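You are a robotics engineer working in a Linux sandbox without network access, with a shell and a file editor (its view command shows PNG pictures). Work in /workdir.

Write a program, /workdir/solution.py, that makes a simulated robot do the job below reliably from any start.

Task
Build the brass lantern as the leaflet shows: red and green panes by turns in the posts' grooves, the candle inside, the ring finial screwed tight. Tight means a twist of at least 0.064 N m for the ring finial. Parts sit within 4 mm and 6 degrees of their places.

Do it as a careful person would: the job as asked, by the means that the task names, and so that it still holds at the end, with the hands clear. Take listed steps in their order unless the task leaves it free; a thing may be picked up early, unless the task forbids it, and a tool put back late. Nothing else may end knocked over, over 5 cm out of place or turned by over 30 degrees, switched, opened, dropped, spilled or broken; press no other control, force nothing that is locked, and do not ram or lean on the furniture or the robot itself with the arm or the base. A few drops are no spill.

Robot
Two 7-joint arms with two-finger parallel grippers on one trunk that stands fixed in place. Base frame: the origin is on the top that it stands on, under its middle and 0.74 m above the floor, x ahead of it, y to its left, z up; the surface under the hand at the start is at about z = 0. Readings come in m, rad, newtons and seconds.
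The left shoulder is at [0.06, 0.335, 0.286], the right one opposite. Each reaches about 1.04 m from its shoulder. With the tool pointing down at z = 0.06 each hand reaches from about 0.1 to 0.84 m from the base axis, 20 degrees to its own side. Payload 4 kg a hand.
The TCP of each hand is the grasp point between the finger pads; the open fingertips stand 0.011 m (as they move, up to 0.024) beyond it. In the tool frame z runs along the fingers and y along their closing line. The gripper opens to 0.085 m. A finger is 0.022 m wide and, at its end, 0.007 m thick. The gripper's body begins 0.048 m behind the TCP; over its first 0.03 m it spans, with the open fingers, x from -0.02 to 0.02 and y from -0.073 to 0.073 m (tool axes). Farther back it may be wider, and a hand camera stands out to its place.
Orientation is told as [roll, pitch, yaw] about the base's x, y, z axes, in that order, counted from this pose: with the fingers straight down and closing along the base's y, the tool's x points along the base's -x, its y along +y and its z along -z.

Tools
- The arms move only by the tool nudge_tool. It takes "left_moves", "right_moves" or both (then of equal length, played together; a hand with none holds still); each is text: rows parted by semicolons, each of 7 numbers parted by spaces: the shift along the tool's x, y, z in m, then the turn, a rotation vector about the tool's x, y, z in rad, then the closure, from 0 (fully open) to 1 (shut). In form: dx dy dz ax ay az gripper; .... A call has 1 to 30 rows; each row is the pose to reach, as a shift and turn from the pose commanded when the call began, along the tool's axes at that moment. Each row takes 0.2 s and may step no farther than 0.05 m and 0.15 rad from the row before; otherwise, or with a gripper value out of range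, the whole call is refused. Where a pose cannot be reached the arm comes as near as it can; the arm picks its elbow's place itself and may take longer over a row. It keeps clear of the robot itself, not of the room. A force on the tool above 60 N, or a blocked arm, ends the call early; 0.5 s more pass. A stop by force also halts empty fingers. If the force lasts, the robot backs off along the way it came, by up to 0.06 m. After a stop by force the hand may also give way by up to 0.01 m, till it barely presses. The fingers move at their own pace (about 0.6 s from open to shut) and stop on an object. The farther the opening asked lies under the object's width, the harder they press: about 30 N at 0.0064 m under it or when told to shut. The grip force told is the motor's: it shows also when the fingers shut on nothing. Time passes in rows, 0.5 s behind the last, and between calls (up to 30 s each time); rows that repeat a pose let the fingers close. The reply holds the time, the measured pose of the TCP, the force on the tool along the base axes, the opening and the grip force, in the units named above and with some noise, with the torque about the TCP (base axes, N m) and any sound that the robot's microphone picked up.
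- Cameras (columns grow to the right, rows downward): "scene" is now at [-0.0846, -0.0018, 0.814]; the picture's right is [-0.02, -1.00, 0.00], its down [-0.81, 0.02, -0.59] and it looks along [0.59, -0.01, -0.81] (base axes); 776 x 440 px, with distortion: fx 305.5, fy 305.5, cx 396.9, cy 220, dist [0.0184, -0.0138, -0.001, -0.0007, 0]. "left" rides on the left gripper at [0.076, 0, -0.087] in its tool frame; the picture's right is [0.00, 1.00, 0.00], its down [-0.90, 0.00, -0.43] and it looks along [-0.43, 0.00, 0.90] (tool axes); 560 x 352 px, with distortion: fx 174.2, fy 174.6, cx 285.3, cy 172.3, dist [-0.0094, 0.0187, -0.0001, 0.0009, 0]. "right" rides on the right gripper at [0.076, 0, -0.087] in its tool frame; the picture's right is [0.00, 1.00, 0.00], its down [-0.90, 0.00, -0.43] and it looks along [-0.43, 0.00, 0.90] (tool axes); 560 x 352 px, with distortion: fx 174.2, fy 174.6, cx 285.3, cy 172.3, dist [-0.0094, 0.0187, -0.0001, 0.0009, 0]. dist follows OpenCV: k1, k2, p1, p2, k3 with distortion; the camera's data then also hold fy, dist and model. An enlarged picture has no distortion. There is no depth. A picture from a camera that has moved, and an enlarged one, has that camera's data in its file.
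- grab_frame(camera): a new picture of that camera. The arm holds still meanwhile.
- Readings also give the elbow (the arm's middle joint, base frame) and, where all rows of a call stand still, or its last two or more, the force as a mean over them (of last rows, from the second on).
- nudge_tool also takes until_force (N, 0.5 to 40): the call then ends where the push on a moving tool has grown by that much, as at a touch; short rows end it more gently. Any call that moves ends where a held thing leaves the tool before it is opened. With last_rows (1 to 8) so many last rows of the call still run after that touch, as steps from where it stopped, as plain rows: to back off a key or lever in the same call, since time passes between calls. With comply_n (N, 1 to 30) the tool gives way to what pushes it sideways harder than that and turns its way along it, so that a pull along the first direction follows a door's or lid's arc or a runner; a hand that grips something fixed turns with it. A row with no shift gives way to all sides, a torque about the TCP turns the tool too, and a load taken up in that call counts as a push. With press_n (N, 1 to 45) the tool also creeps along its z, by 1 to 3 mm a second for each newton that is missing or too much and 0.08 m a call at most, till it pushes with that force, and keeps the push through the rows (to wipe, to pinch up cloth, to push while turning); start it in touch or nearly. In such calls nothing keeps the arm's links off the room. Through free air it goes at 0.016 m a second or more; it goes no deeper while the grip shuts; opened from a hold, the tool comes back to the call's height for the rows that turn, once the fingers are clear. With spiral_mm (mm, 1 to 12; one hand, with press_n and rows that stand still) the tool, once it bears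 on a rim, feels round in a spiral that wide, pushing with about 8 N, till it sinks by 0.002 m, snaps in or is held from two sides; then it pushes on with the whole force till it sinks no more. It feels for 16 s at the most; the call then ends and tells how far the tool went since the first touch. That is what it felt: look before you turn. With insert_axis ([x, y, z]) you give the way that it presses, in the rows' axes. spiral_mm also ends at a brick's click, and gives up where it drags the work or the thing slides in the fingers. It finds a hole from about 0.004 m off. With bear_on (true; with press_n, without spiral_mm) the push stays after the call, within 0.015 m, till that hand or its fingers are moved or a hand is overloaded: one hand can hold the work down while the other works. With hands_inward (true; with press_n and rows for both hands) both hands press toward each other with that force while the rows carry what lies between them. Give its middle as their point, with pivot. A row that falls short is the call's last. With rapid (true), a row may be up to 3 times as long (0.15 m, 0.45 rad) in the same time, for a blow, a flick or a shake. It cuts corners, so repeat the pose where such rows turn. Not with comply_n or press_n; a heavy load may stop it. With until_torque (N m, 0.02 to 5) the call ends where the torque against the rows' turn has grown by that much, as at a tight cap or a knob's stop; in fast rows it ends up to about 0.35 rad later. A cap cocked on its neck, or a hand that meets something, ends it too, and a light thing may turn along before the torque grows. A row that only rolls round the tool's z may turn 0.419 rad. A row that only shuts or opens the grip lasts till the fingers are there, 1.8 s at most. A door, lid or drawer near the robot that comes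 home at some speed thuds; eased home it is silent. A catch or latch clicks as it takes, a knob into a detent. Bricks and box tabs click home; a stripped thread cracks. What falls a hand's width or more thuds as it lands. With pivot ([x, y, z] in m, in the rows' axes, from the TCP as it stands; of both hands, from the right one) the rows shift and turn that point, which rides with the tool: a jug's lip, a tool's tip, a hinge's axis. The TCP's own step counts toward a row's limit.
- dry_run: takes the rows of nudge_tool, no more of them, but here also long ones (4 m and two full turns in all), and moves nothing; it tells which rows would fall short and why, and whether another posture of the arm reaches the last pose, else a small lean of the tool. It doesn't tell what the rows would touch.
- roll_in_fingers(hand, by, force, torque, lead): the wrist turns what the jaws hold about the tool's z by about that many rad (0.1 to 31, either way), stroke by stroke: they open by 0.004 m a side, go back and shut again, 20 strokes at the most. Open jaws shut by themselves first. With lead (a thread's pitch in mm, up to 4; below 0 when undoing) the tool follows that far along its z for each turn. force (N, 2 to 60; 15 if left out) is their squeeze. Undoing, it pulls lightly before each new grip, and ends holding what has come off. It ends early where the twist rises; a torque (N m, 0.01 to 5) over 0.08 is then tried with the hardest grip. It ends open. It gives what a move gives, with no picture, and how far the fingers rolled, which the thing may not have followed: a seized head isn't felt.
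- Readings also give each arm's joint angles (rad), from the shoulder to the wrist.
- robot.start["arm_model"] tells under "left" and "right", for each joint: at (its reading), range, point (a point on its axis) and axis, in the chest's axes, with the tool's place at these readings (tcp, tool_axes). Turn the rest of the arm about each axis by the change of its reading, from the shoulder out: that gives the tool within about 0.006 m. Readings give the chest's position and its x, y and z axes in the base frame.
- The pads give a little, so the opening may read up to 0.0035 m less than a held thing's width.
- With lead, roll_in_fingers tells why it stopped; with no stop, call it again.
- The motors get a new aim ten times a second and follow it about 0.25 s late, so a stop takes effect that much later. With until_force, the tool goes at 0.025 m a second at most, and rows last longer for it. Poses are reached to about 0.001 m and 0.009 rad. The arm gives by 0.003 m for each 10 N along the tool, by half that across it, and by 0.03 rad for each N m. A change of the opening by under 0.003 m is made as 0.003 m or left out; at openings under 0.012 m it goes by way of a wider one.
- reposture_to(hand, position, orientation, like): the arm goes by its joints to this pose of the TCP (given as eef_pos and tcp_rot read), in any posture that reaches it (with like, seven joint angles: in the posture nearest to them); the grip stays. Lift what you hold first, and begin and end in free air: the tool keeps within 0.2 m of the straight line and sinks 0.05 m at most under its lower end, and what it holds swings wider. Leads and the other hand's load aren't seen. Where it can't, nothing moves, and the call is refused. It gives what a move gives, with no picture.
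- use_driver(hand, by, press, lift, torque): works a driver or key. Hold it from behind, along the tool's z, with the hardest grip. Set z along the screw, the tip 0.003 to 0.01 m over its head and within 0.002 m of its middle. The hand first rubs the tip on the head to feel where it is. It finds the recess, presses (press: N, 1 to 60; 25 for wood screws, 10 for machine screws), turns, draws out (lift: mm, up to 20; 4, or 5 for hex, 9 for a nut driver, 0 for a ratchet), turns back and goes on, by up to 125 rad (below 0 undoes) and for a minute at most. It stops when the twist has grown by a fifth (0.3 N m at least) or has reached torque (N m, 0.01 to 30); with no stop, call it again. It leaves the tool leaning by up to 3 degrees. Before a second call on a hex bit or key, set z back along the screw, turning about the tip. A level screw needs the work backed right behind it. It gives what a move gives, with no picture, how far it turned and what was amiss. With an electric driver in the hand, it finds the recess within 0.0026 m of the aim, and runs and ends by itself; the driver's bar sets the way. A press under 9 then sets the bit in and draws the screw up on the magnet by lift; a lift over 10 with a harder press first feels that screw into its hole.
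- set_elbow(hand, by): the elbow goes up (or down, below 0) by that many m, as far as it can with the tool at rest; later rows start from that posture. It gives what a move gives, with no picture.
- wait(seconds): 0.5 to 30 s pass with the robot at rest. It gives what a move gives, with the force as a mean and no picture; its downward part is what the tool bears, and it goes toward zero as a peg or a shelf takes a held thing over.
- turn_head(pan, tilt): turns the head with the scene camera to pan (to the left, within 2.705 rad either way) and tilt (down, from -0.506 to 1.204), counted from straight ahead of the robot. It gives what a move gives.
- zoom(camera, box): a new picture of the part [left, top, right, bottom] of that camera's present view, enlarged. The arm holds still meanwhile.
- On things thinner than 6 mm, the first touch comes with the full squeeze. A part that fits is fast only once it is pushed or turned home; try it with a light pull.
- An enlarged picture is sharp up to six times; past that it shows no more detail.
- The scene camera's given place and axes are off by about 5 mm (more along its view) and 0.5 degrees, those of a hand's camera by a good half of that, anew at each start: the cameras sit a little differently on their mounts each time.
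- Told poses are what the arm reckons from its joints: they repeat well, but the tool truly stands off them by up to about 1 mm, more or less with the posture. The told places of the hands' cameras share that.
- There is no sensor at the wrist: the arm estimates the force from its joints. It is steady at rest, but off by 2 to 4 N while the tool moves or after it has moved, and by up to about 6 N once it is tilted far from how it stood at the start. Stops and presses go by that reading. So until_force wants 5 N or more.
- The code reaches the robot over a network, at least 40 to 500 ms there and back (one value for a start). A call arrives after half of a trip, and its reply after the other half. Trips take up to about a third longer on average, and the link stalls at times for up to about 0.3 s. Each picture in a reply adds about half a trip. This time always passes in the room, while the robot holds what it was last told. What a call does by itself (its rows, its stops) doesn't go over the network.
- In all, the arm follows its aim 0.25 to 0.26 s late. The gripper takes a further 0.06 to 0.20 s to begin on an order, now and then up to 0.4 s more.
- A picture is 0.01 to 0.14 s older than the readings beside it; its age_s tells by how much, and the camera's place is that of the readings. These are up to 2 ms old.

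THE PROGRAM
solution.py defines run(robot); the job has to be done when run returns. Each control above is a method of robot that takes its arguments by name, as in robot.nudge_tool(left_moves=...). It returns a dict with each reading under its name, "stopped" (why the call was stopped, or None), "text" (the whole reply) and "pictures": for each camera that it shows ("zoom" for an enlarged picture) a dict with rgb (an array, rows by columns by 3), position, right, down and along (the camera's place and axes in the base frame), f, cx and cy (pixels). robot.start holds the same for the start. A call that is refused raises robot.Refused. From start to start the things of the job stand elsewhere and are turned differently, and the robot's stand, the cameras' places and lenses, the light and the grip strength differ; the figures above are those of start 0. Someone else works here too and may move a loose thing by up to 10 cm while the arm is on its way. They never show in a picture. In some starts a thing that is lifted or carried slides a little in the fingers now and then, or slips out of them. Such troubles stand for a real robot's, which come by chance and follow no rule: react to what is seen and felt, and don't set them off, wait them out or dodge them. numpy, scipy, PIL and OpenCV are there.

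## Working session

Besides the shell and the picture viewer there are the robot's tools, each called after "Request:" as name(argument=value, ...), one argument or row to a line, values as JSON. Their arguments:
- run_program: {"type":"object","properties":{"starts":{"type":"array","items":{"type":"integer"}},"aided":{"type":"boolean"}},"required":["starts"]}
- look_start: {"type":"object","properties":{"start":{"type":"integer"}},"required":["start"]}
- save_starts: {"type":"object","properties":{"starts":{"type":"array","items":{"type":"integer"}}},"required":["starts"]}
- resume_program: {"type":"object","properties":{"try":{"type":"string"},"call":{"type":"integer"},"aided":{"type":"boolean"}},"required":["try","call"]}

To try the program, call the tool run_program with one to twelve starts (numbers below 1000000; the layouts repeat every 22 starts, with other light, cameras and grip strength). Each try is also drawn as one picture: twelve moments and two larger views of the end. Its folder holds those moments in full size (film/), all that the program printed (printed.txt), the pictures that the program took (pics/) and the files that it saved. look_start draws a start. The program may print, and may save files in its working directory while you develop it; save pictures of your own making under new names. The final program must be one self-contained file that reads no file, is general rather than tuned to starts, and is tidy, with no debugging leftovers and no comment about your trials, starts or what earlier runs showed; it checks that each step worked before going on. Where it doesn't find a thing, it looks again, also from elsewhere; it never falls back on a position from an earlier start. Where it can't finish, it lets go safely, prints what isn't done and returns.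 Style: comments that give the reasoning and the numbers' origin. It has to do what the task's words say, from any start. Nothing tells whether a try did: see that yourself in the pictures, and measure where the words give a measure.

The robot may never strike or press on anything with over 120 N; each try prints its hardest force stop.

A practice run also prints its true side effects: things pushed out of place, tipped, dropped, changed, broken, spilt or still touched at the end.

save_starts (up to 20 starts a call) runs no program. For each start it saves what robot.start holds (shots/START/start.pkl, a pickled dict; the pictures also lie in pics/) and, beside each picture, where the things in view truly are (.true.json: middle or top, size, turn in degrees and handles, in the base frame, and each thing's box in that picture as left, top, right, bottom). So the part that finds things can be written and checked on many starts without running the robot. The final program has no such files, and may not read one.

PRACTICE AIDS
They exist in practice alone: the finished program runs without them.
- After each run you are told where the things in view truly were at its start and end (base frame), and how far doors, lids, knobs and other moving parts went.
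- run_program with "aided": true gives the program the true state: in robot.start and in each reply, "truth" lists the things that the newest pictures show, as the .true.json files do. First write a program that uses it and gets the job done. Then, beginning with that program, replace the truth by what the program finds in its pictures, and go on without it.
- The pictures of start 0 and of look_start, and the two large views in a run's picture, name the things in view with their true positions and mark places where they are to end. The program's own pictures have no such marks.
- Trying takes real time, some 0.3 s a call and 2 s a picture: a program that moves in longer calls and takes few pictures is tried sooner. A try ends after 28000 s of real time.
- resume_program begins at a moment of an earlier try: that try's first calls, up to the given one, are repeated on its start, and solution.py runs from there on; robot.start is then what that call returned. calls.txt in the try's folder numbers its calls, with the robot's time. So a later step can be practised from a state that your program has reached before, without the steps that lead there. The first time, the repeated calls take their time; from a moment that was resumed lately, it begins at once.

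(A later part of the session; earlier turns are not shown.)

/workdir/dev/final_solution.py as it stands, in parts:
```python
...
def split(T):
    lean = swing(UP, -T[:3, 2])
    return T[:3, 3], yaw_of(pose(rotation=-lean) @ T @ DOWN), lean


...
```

View /workdir/view/a.png

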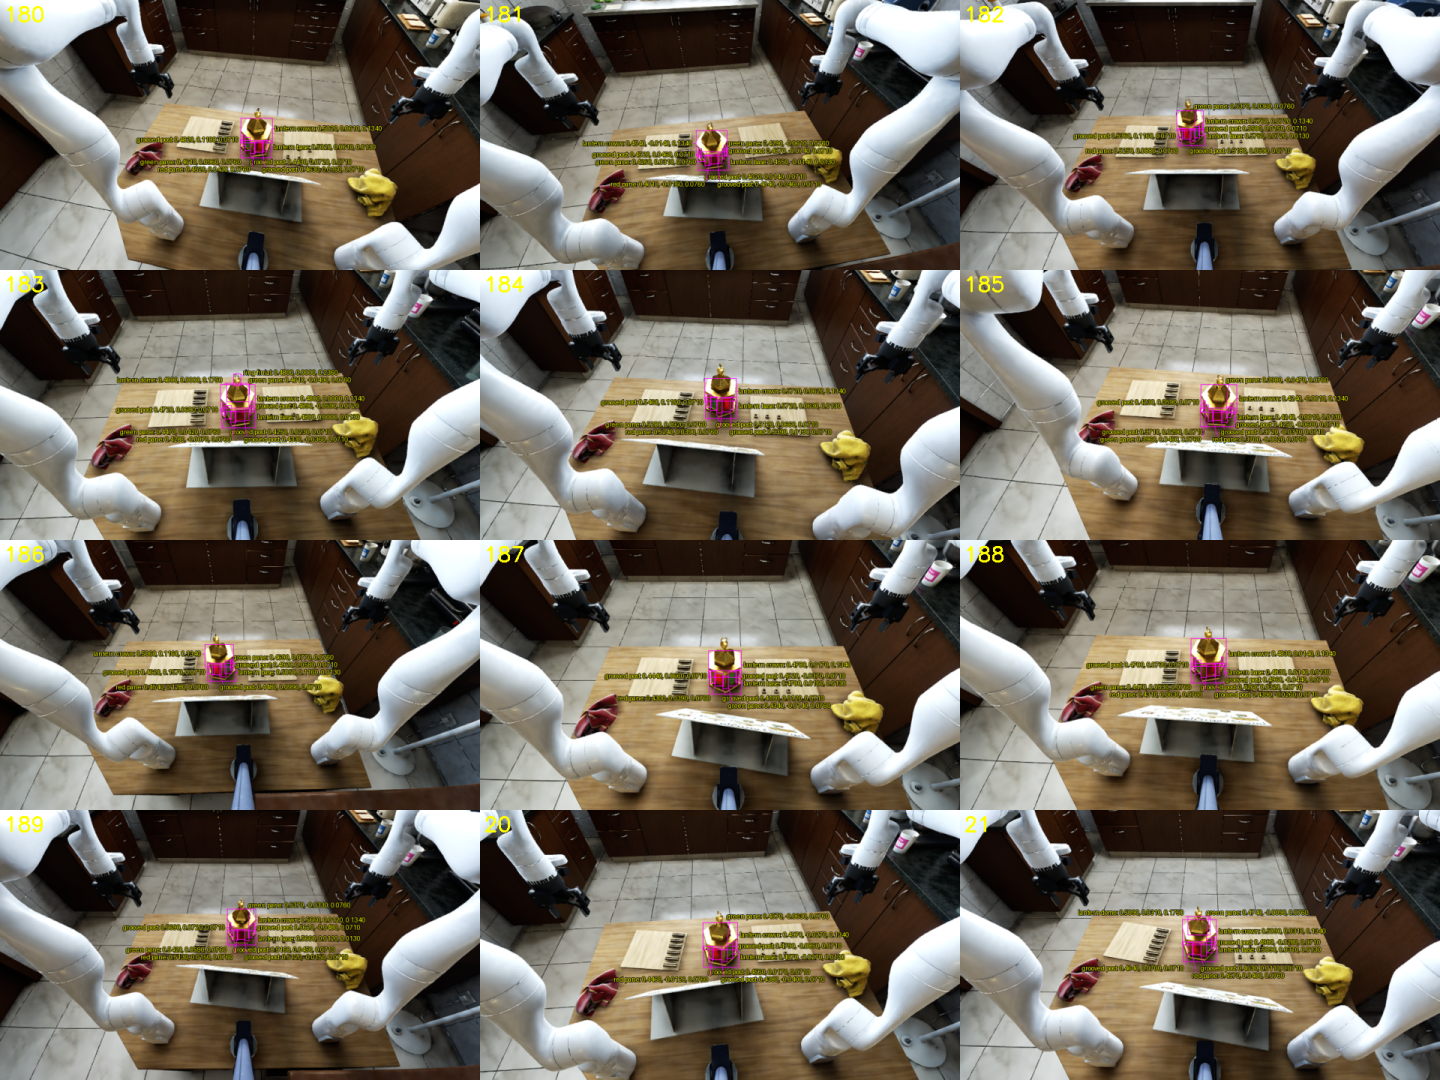

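View /workdir/runs/049_start183/film.png

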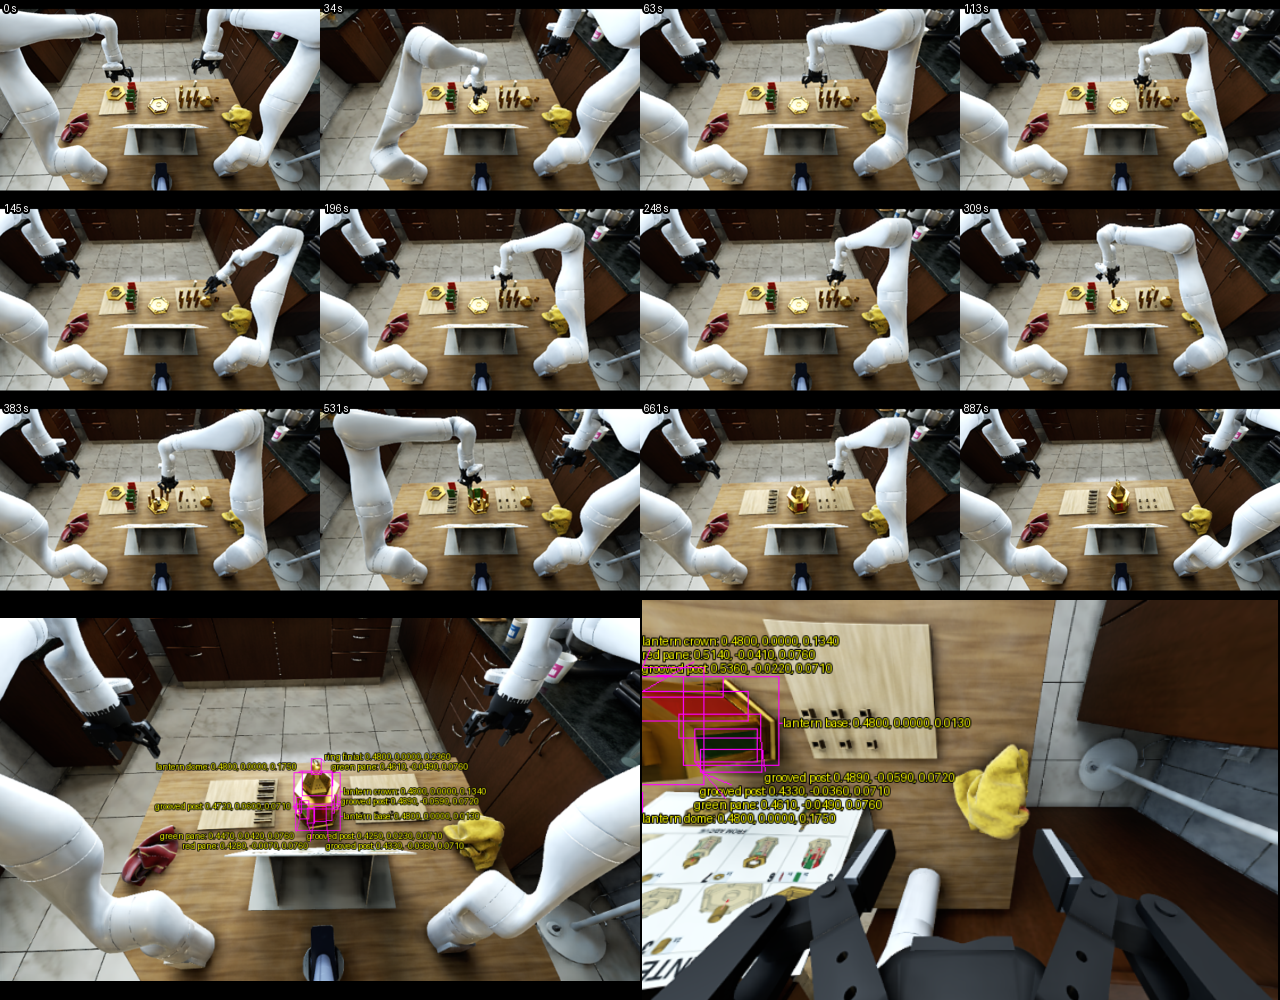

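```bash
cd /workdir && for s in 183 21; do ls runs/049_start$s/pics | grep -v json | wc -l; done; ls runs/049_start183/pics | grep -v json | tr '\n' ' ' | cut -c1-3000; echo; sed -n 1,3p runs/049_start183/calls.txt | cut -c1-200; awk '{print}' runs/049_start183/calls.txt | grep -n -i "roll_in" | head -3 | cut -c1-200
```

```text
101
99
000_left.png 000_right.png 000_scene.png 001_left.png 002_right.png 010_zoom.png 012_zoom.png 015_zoom.png 017_zoom.png 020_zoom.png 022_zoom.png 025_zoom.png 027_zoom.png 030_zoom.png 032_zoom.png 036_zoom.png 038_zoom.png 041_zoom.png 043_zoom.png 046_zoom.png 048_zoom.png 051_zoom.png 053_zoom.png 056_zoom.png 058_zoom.png 061_zoom.png 063_zoom.png 078_zoom.png 080_zoom.png 094_zoom.png 097_zoom.png 100_zoom.png 102_zoom.png 105_zoom.png 107_zoom.png 120_zoom.png 122_zoom.png 135_zoom.png 138_zoom.png 140_zoom.png 142_zoom.png 148_zoom.png 153_zoom.png 155_zoom.png 157_zoom.png 163_zoom.png 168_zoom.png 171_zoom.png 176_zoom.png 181_zoom.png 184_zoom.png 189_zoom.png 195_zoom.png 197_zoom.png 202_zoom.png 208_zoom.png 210_zoom.png 216_zoom.png 221_zoom.png 223_zoom.png 225_zoom.png 231_zoom.png 236_zoom.png 238_zoom.png 244_zoom.png 249_zoom.png 252_zoom.png 258_zoom.png 265_zoom.png 268_zoom.png 273_zoom.png 281_zoom.png 283_zoom.png 288_zoom.png 298_zoom.png 300_zoom.png 305_zoom.png 313_zoom.png 315_zoom.png 320_zoom.png 328_zoom.png 330_zoom.png 335_zoom.png 343_zoom.png 345_zoom.png 347_zoom.png 352_zoom.png 358_zoom.png 361_zoom.png 363_zoom.png 368_zoom.png 373_zoom.png 375_zoom.png 378_zoom.png 383_zoom.png 391_zoom.png 410_zoom.png 412_zoom.png 416_zoom.png 418_zoom.png 420_zoom.png 

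1 0.1 s grab_frame
2 0.2 s grab_frame
3 1.5 s nudge_tool
342:342 722.3 s roll_in_fingers
349:349 791.0 s roll_in_fingers
353:353 845.6 s roll_in_fingers
```

```bash
cd /workdir && python3 - <<'EOF'
import cv2,numpy as np,glob
ims=[]
for s in (183,21):
    fs=sorted(glob.glob(f'runs/049_start{s}/pics/*_zoom.png'))
    for f in fs[-26:-8]:
        im=cv2.imread(f); h,w=im.shape[:2]; k=240/max(h,w); im=cv2.resize(im,None,fx=k,fy=k,interpolation=cv2.INTER_AREA)
        c=np.zeros((200,240,3),np.uint8); im=im[:200]; c[:im.shape[0],:im.shape[1]]=im
        cv2.putText(c,f'{s}/'+f.split('/')[-1][:3],(3,16),0,0.55,(255,255,0),2); ims.append(c)
cv2.imwrite('view/a.png',np.vstack([np.hstack(ims[i:i+6]) for i in range(0,36,6)]))
EOF
```

```text
(no output)
```

View /workdir/view/a.png

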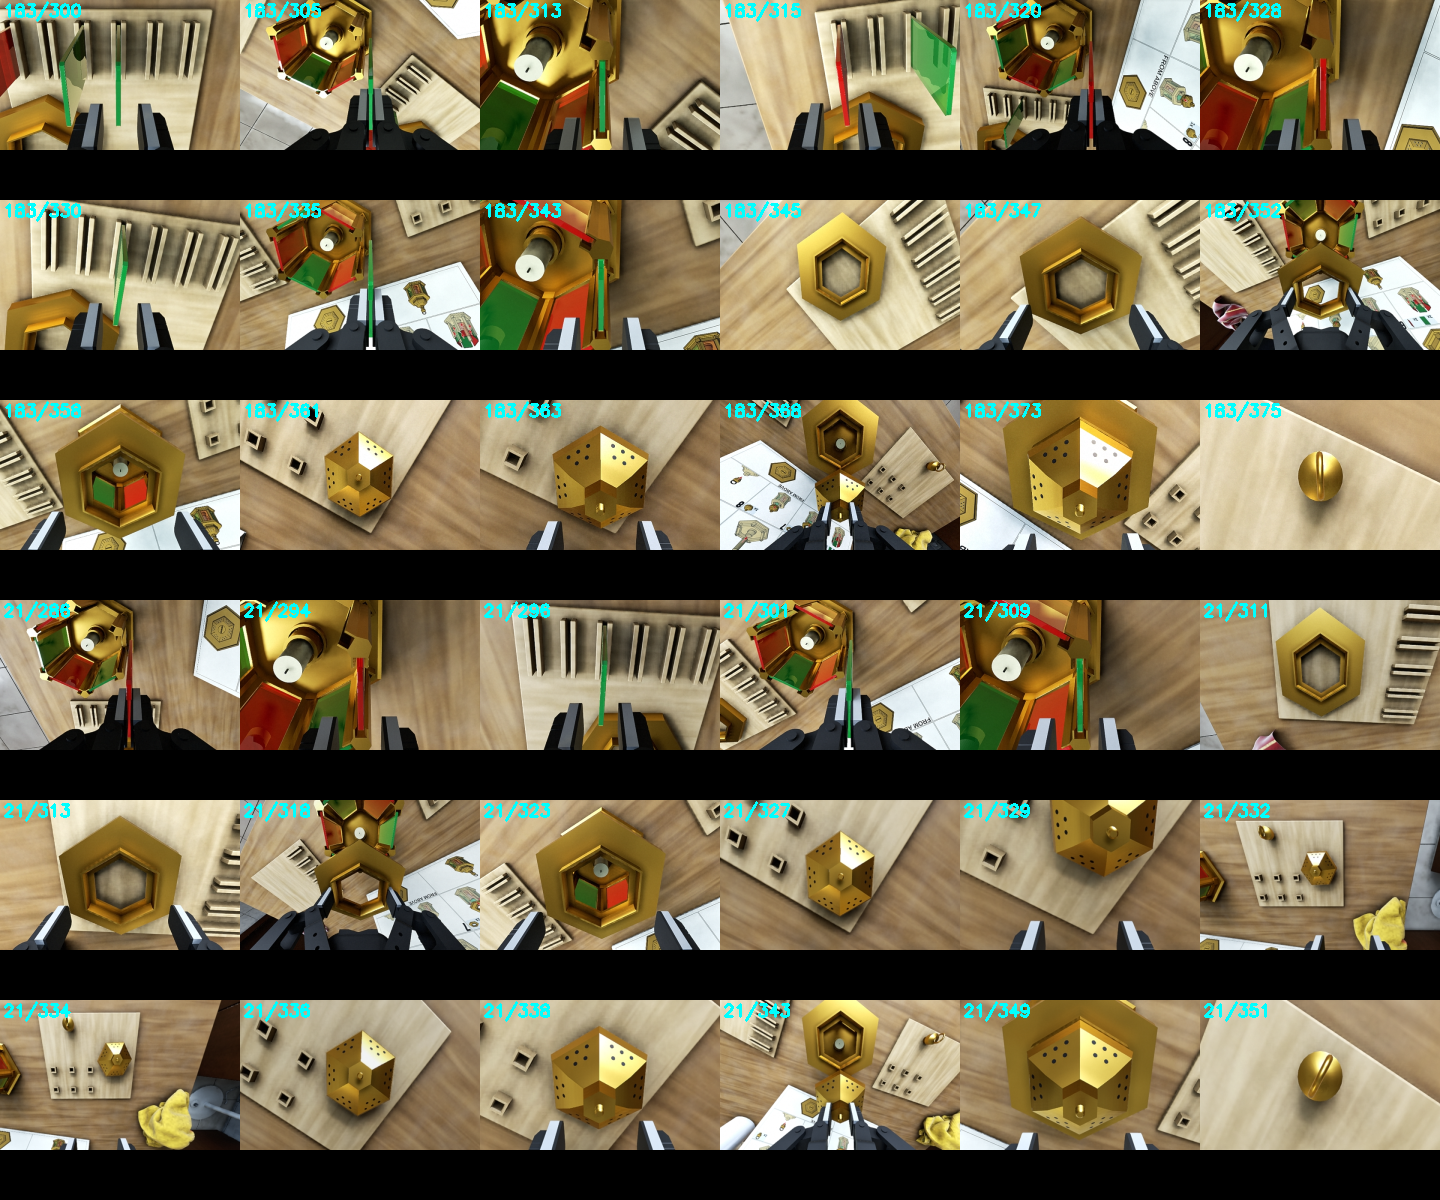

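```bash
cd /workdir && python3 - <<'EOF'
import cv2,numpy as np,glob
ims=[]
def cell(f,t):
    im=cv2.imread(f); h,w=im.shape[:2]; k=min(360/w,230/h); im=cv2.resize(im,None,fx=k,fy=k,interpolation=cv2.INTER_AREA)
    c=np.zeros((230,360,3),np.uint8); c[:im.shape[0],:im.shape[1]]=im[:230,:360]
    cv2.putText(c,t,(3,16),0,0.55,(255,255,0),2); return c
for s in (20,21,*range(180,190)):
    fs=sorted(glob.glob(f'runs/049_start{s}/pics/*_zoom.png'))
    for f in (fs[-3],fs[-1]): ims.append(cell(f,f'{s}/'+f.split('/')[-1][:3]))
cv2.imwrite('view/a.png',np.vstack([np.hstack(ims[i:i+4]) for i in range(0,24,4)]))
a=[cv2.resize(cv2.imread(f'runs/049_start183/pics/{n}_zoom.png'),(700,440)) for n in (273,288,335,352)]
cv2.imwrite('view/b.png',np.vstack([np.hstack(a[:2]),np.hstack(a[2:])]))
EOF
```

```text
(no output)
```

View /workdir/view/a.png

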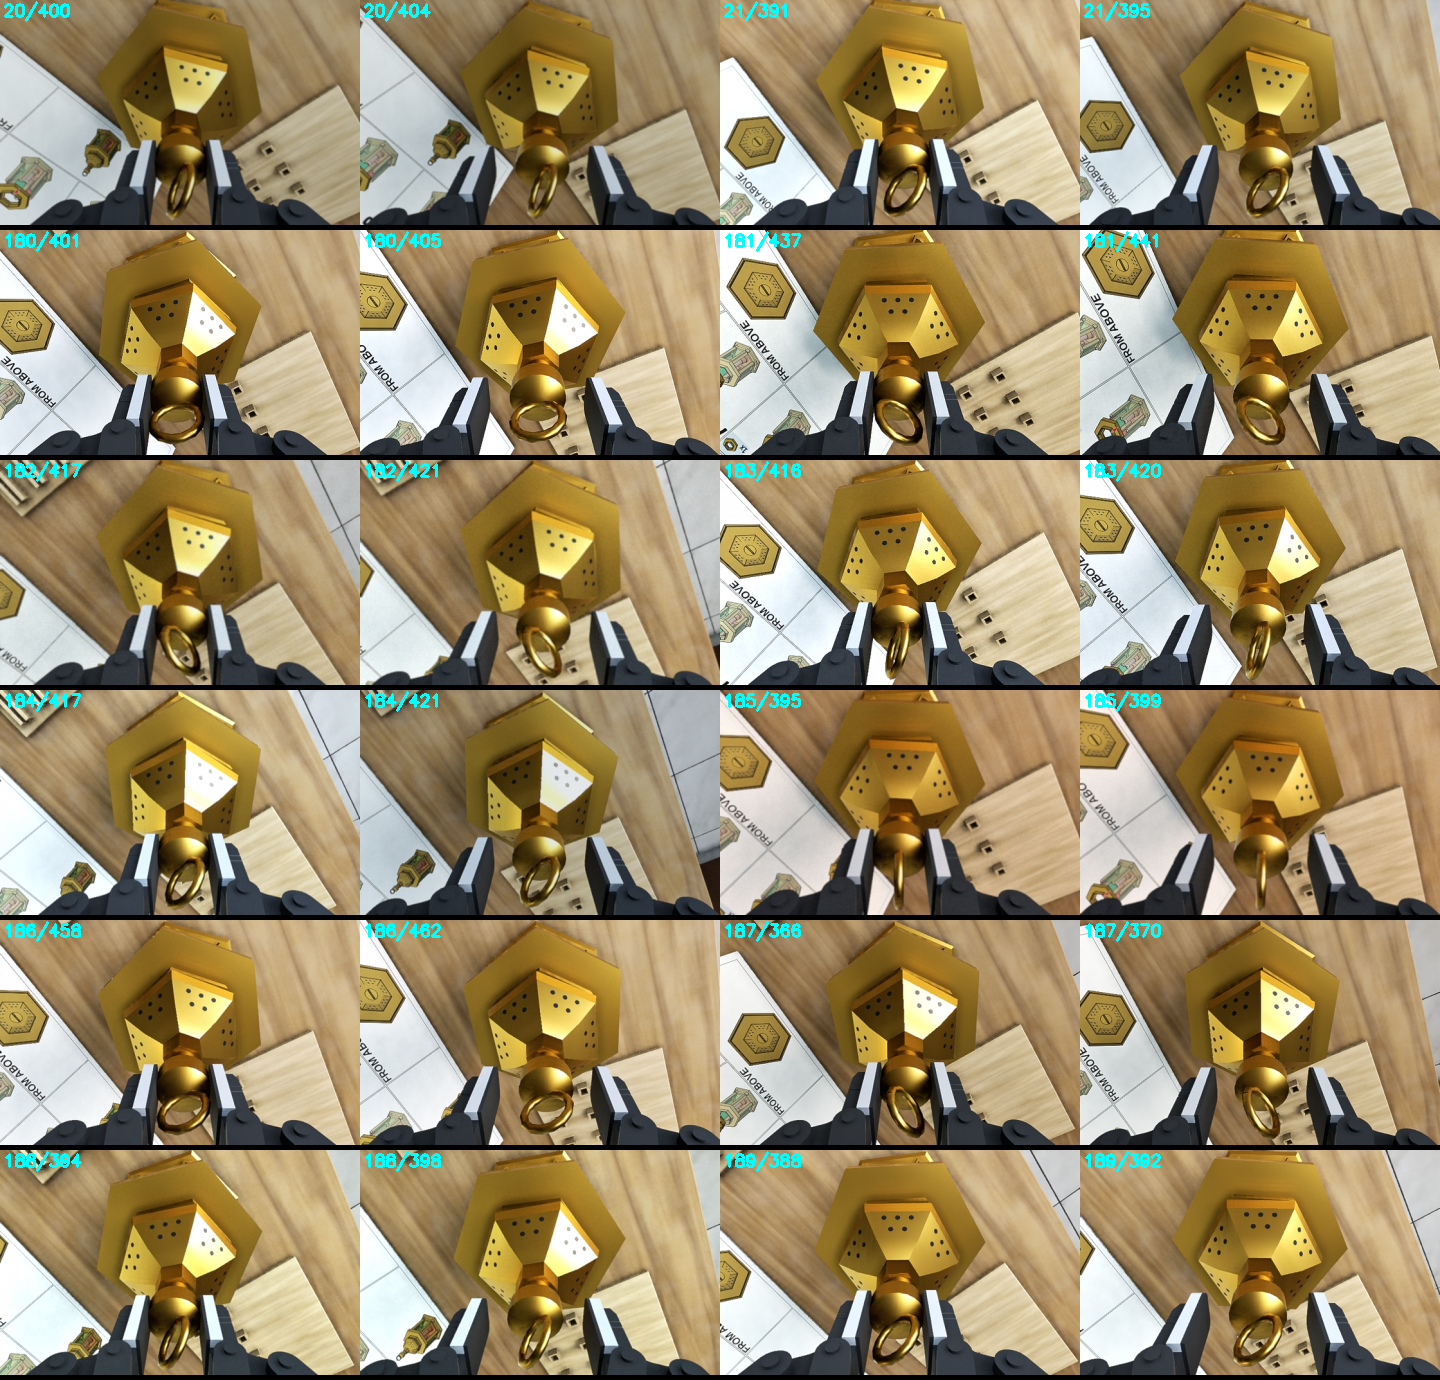

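View /workdir/view/b.png

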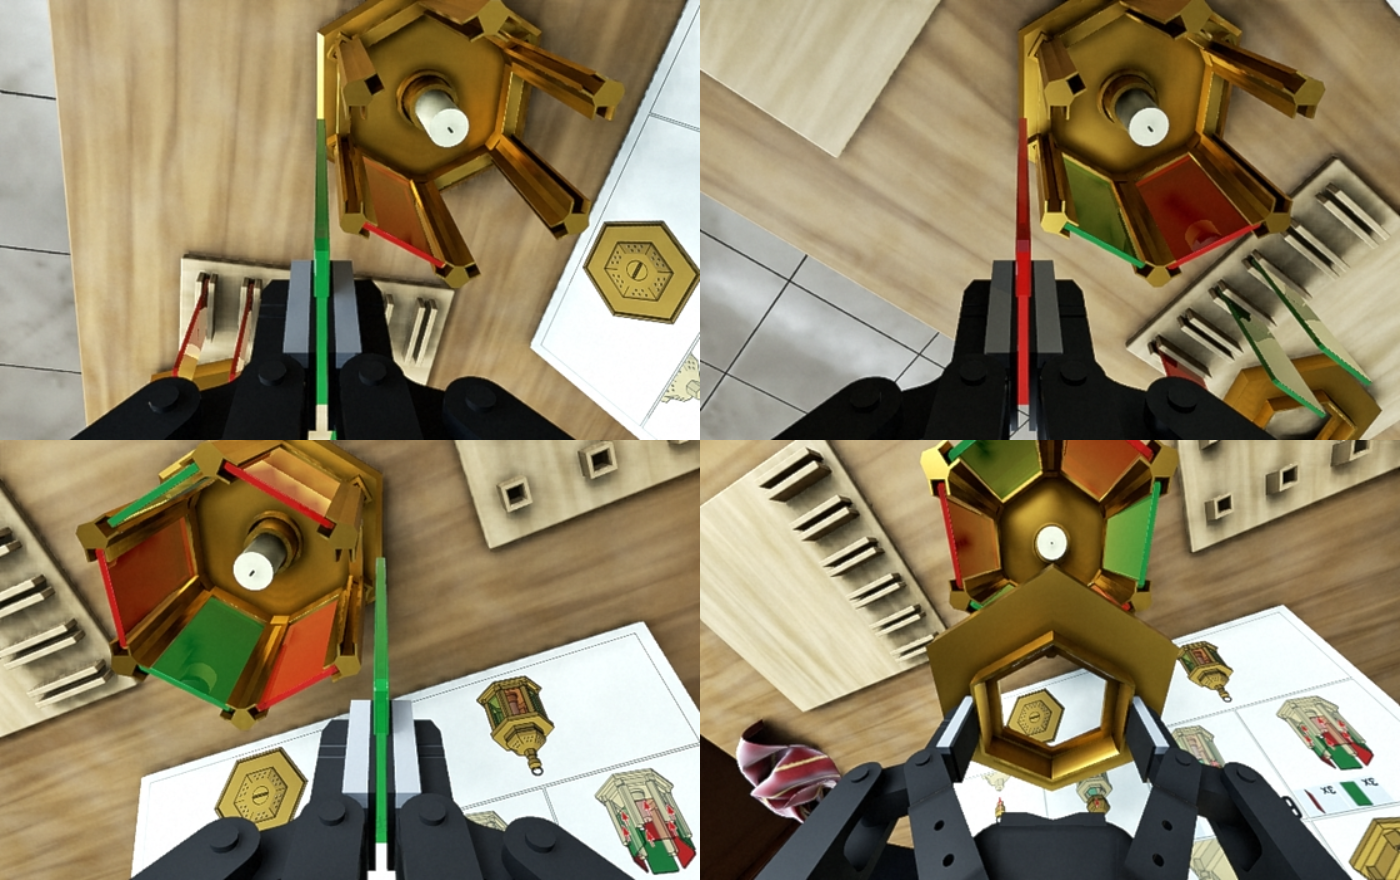

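```bash
cd /workdir && cmp solution.py runs/049_start189/solution.py && echo same; sed -n 1,40p solution.py; grep -n -i -E "trial|earlier run|starts\b|in run|debug|todo|tested|practice|truth|imwrite|np\.save|\.pkl" solution.py; grep -n "print(" solution.py; tail -40 solution.py
```

```text
same
"""Builds the brass lantern: cup, candle, six posts, six panes, crown, roof, ring finial.

Every part is found by matching an edge model of it in the hand cameras' pictures, and is fetched
by the hand that reaches both it and its seat best. Before a part goes in, one picture shows both
the part in the fingers and its seat, so that slips in the grip and the arm's own errors drop out.
It then goes in by feel, and another picture checks that it sits. After any trouble the hands let
go, the work is looked over, the part is looked for anew and the step is done again.

Lengths are in m, except in the parts' drawings, which are in mm. A pose is a 4 x 4 matrix.
"""
from collections import Counter
from contextlib import suppress
from functools import cache
from itertools import product

import cv2
import numpy as np
from numpy.linalg import inv, norm
from scipy.optimize import least_squares
from scipy.spatial import ConvexHull
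from scipy.spatial.distance import cdist
from scipy.spatial.transform import Rotation

MM = 1e-3
PI = np.pi
SIXTH = PI / 3
UP = np.array([0.0, 0.0, 1.0])


class Trouble(Exception):
    """A step did not work; the message says how."""


class OutOfReach(Trouble):
    """The arm stopped short of its aim."""

    def __init__(self, hand):
        super().__init__(f"the {hand.name} hand cannot reach its aim")
        self.hand = hand

150:    def lines(self, starts, ends, bulge=0.0, step=None):
151:        for a, b in zip(np.array(starts, float), np.array(ends, float)):
2118:                print(f"Trouble: {trouble}.")
2204:    print(job.report())
        self.persist(self.take_stock, self.left, 0.5, 0.26, [CROWN_PART, *PANE_PARTS])
        self.persist(self.take_stock, self.right, 0.55, -0.33,
                     [POST_PART, ROOF_PART, CANDLE_PART, CUP_PART, FINIAL_PART])
        self.holders = [T for _, T in self.loose[POST_PART]]
        self.slots = [T for part in PANE_PARTS for _, T in self.loose[part]]
        # The far seats come first, while the left hand still has posts within its reach; and a pane
        # that has to be handed over to the right hand, which is done last, then finds a near one.
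        base = self.base[self.right]
        for kind in (slice(2, 8), slice(8, 14, 2), slice(9, 14, 2)):
            self.pieces[kind] = sorted(self.pieces[kind], key=lambda p: -norm(self.right.stretch(base @ p.seat)))
        with suppress(Trouble):  # there will be more room for it at the end
            self.persist(self.secure_finial, tries=4)
        self.assemble()

    def assemble(self):
        # Looking over the work after a mishap may show that an earlier piece has to be done again.
        for _ in range(2 * len(self.pieces)):
            self.persist(self.place_next if self.undone() else self.finish)
            if self.tight and not self.undone():
                return

    def report(self):
        missing = Counter(piece.part.name for piece in self.undone())
        if missing:
            return "Not done. Not in place: " + ", ".join(f"{count} x {name}" for name, count in missing.items()) + "."
        if not self.tight:
            return "Not done: the finial is not tight."
        if not self.straight:
            return "Not done: crown and roof are not straight on the posts."
        return "The lantern is built, and its finial is tight."


def run(robot):
    job = Job(robot)
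    with suppress(Trouble):
        job.build()
    job.trouble = None  # there is nothing to look for any more
    with suppress(Trouble):
        job.persist(job.leave)
    print(job.report())
```

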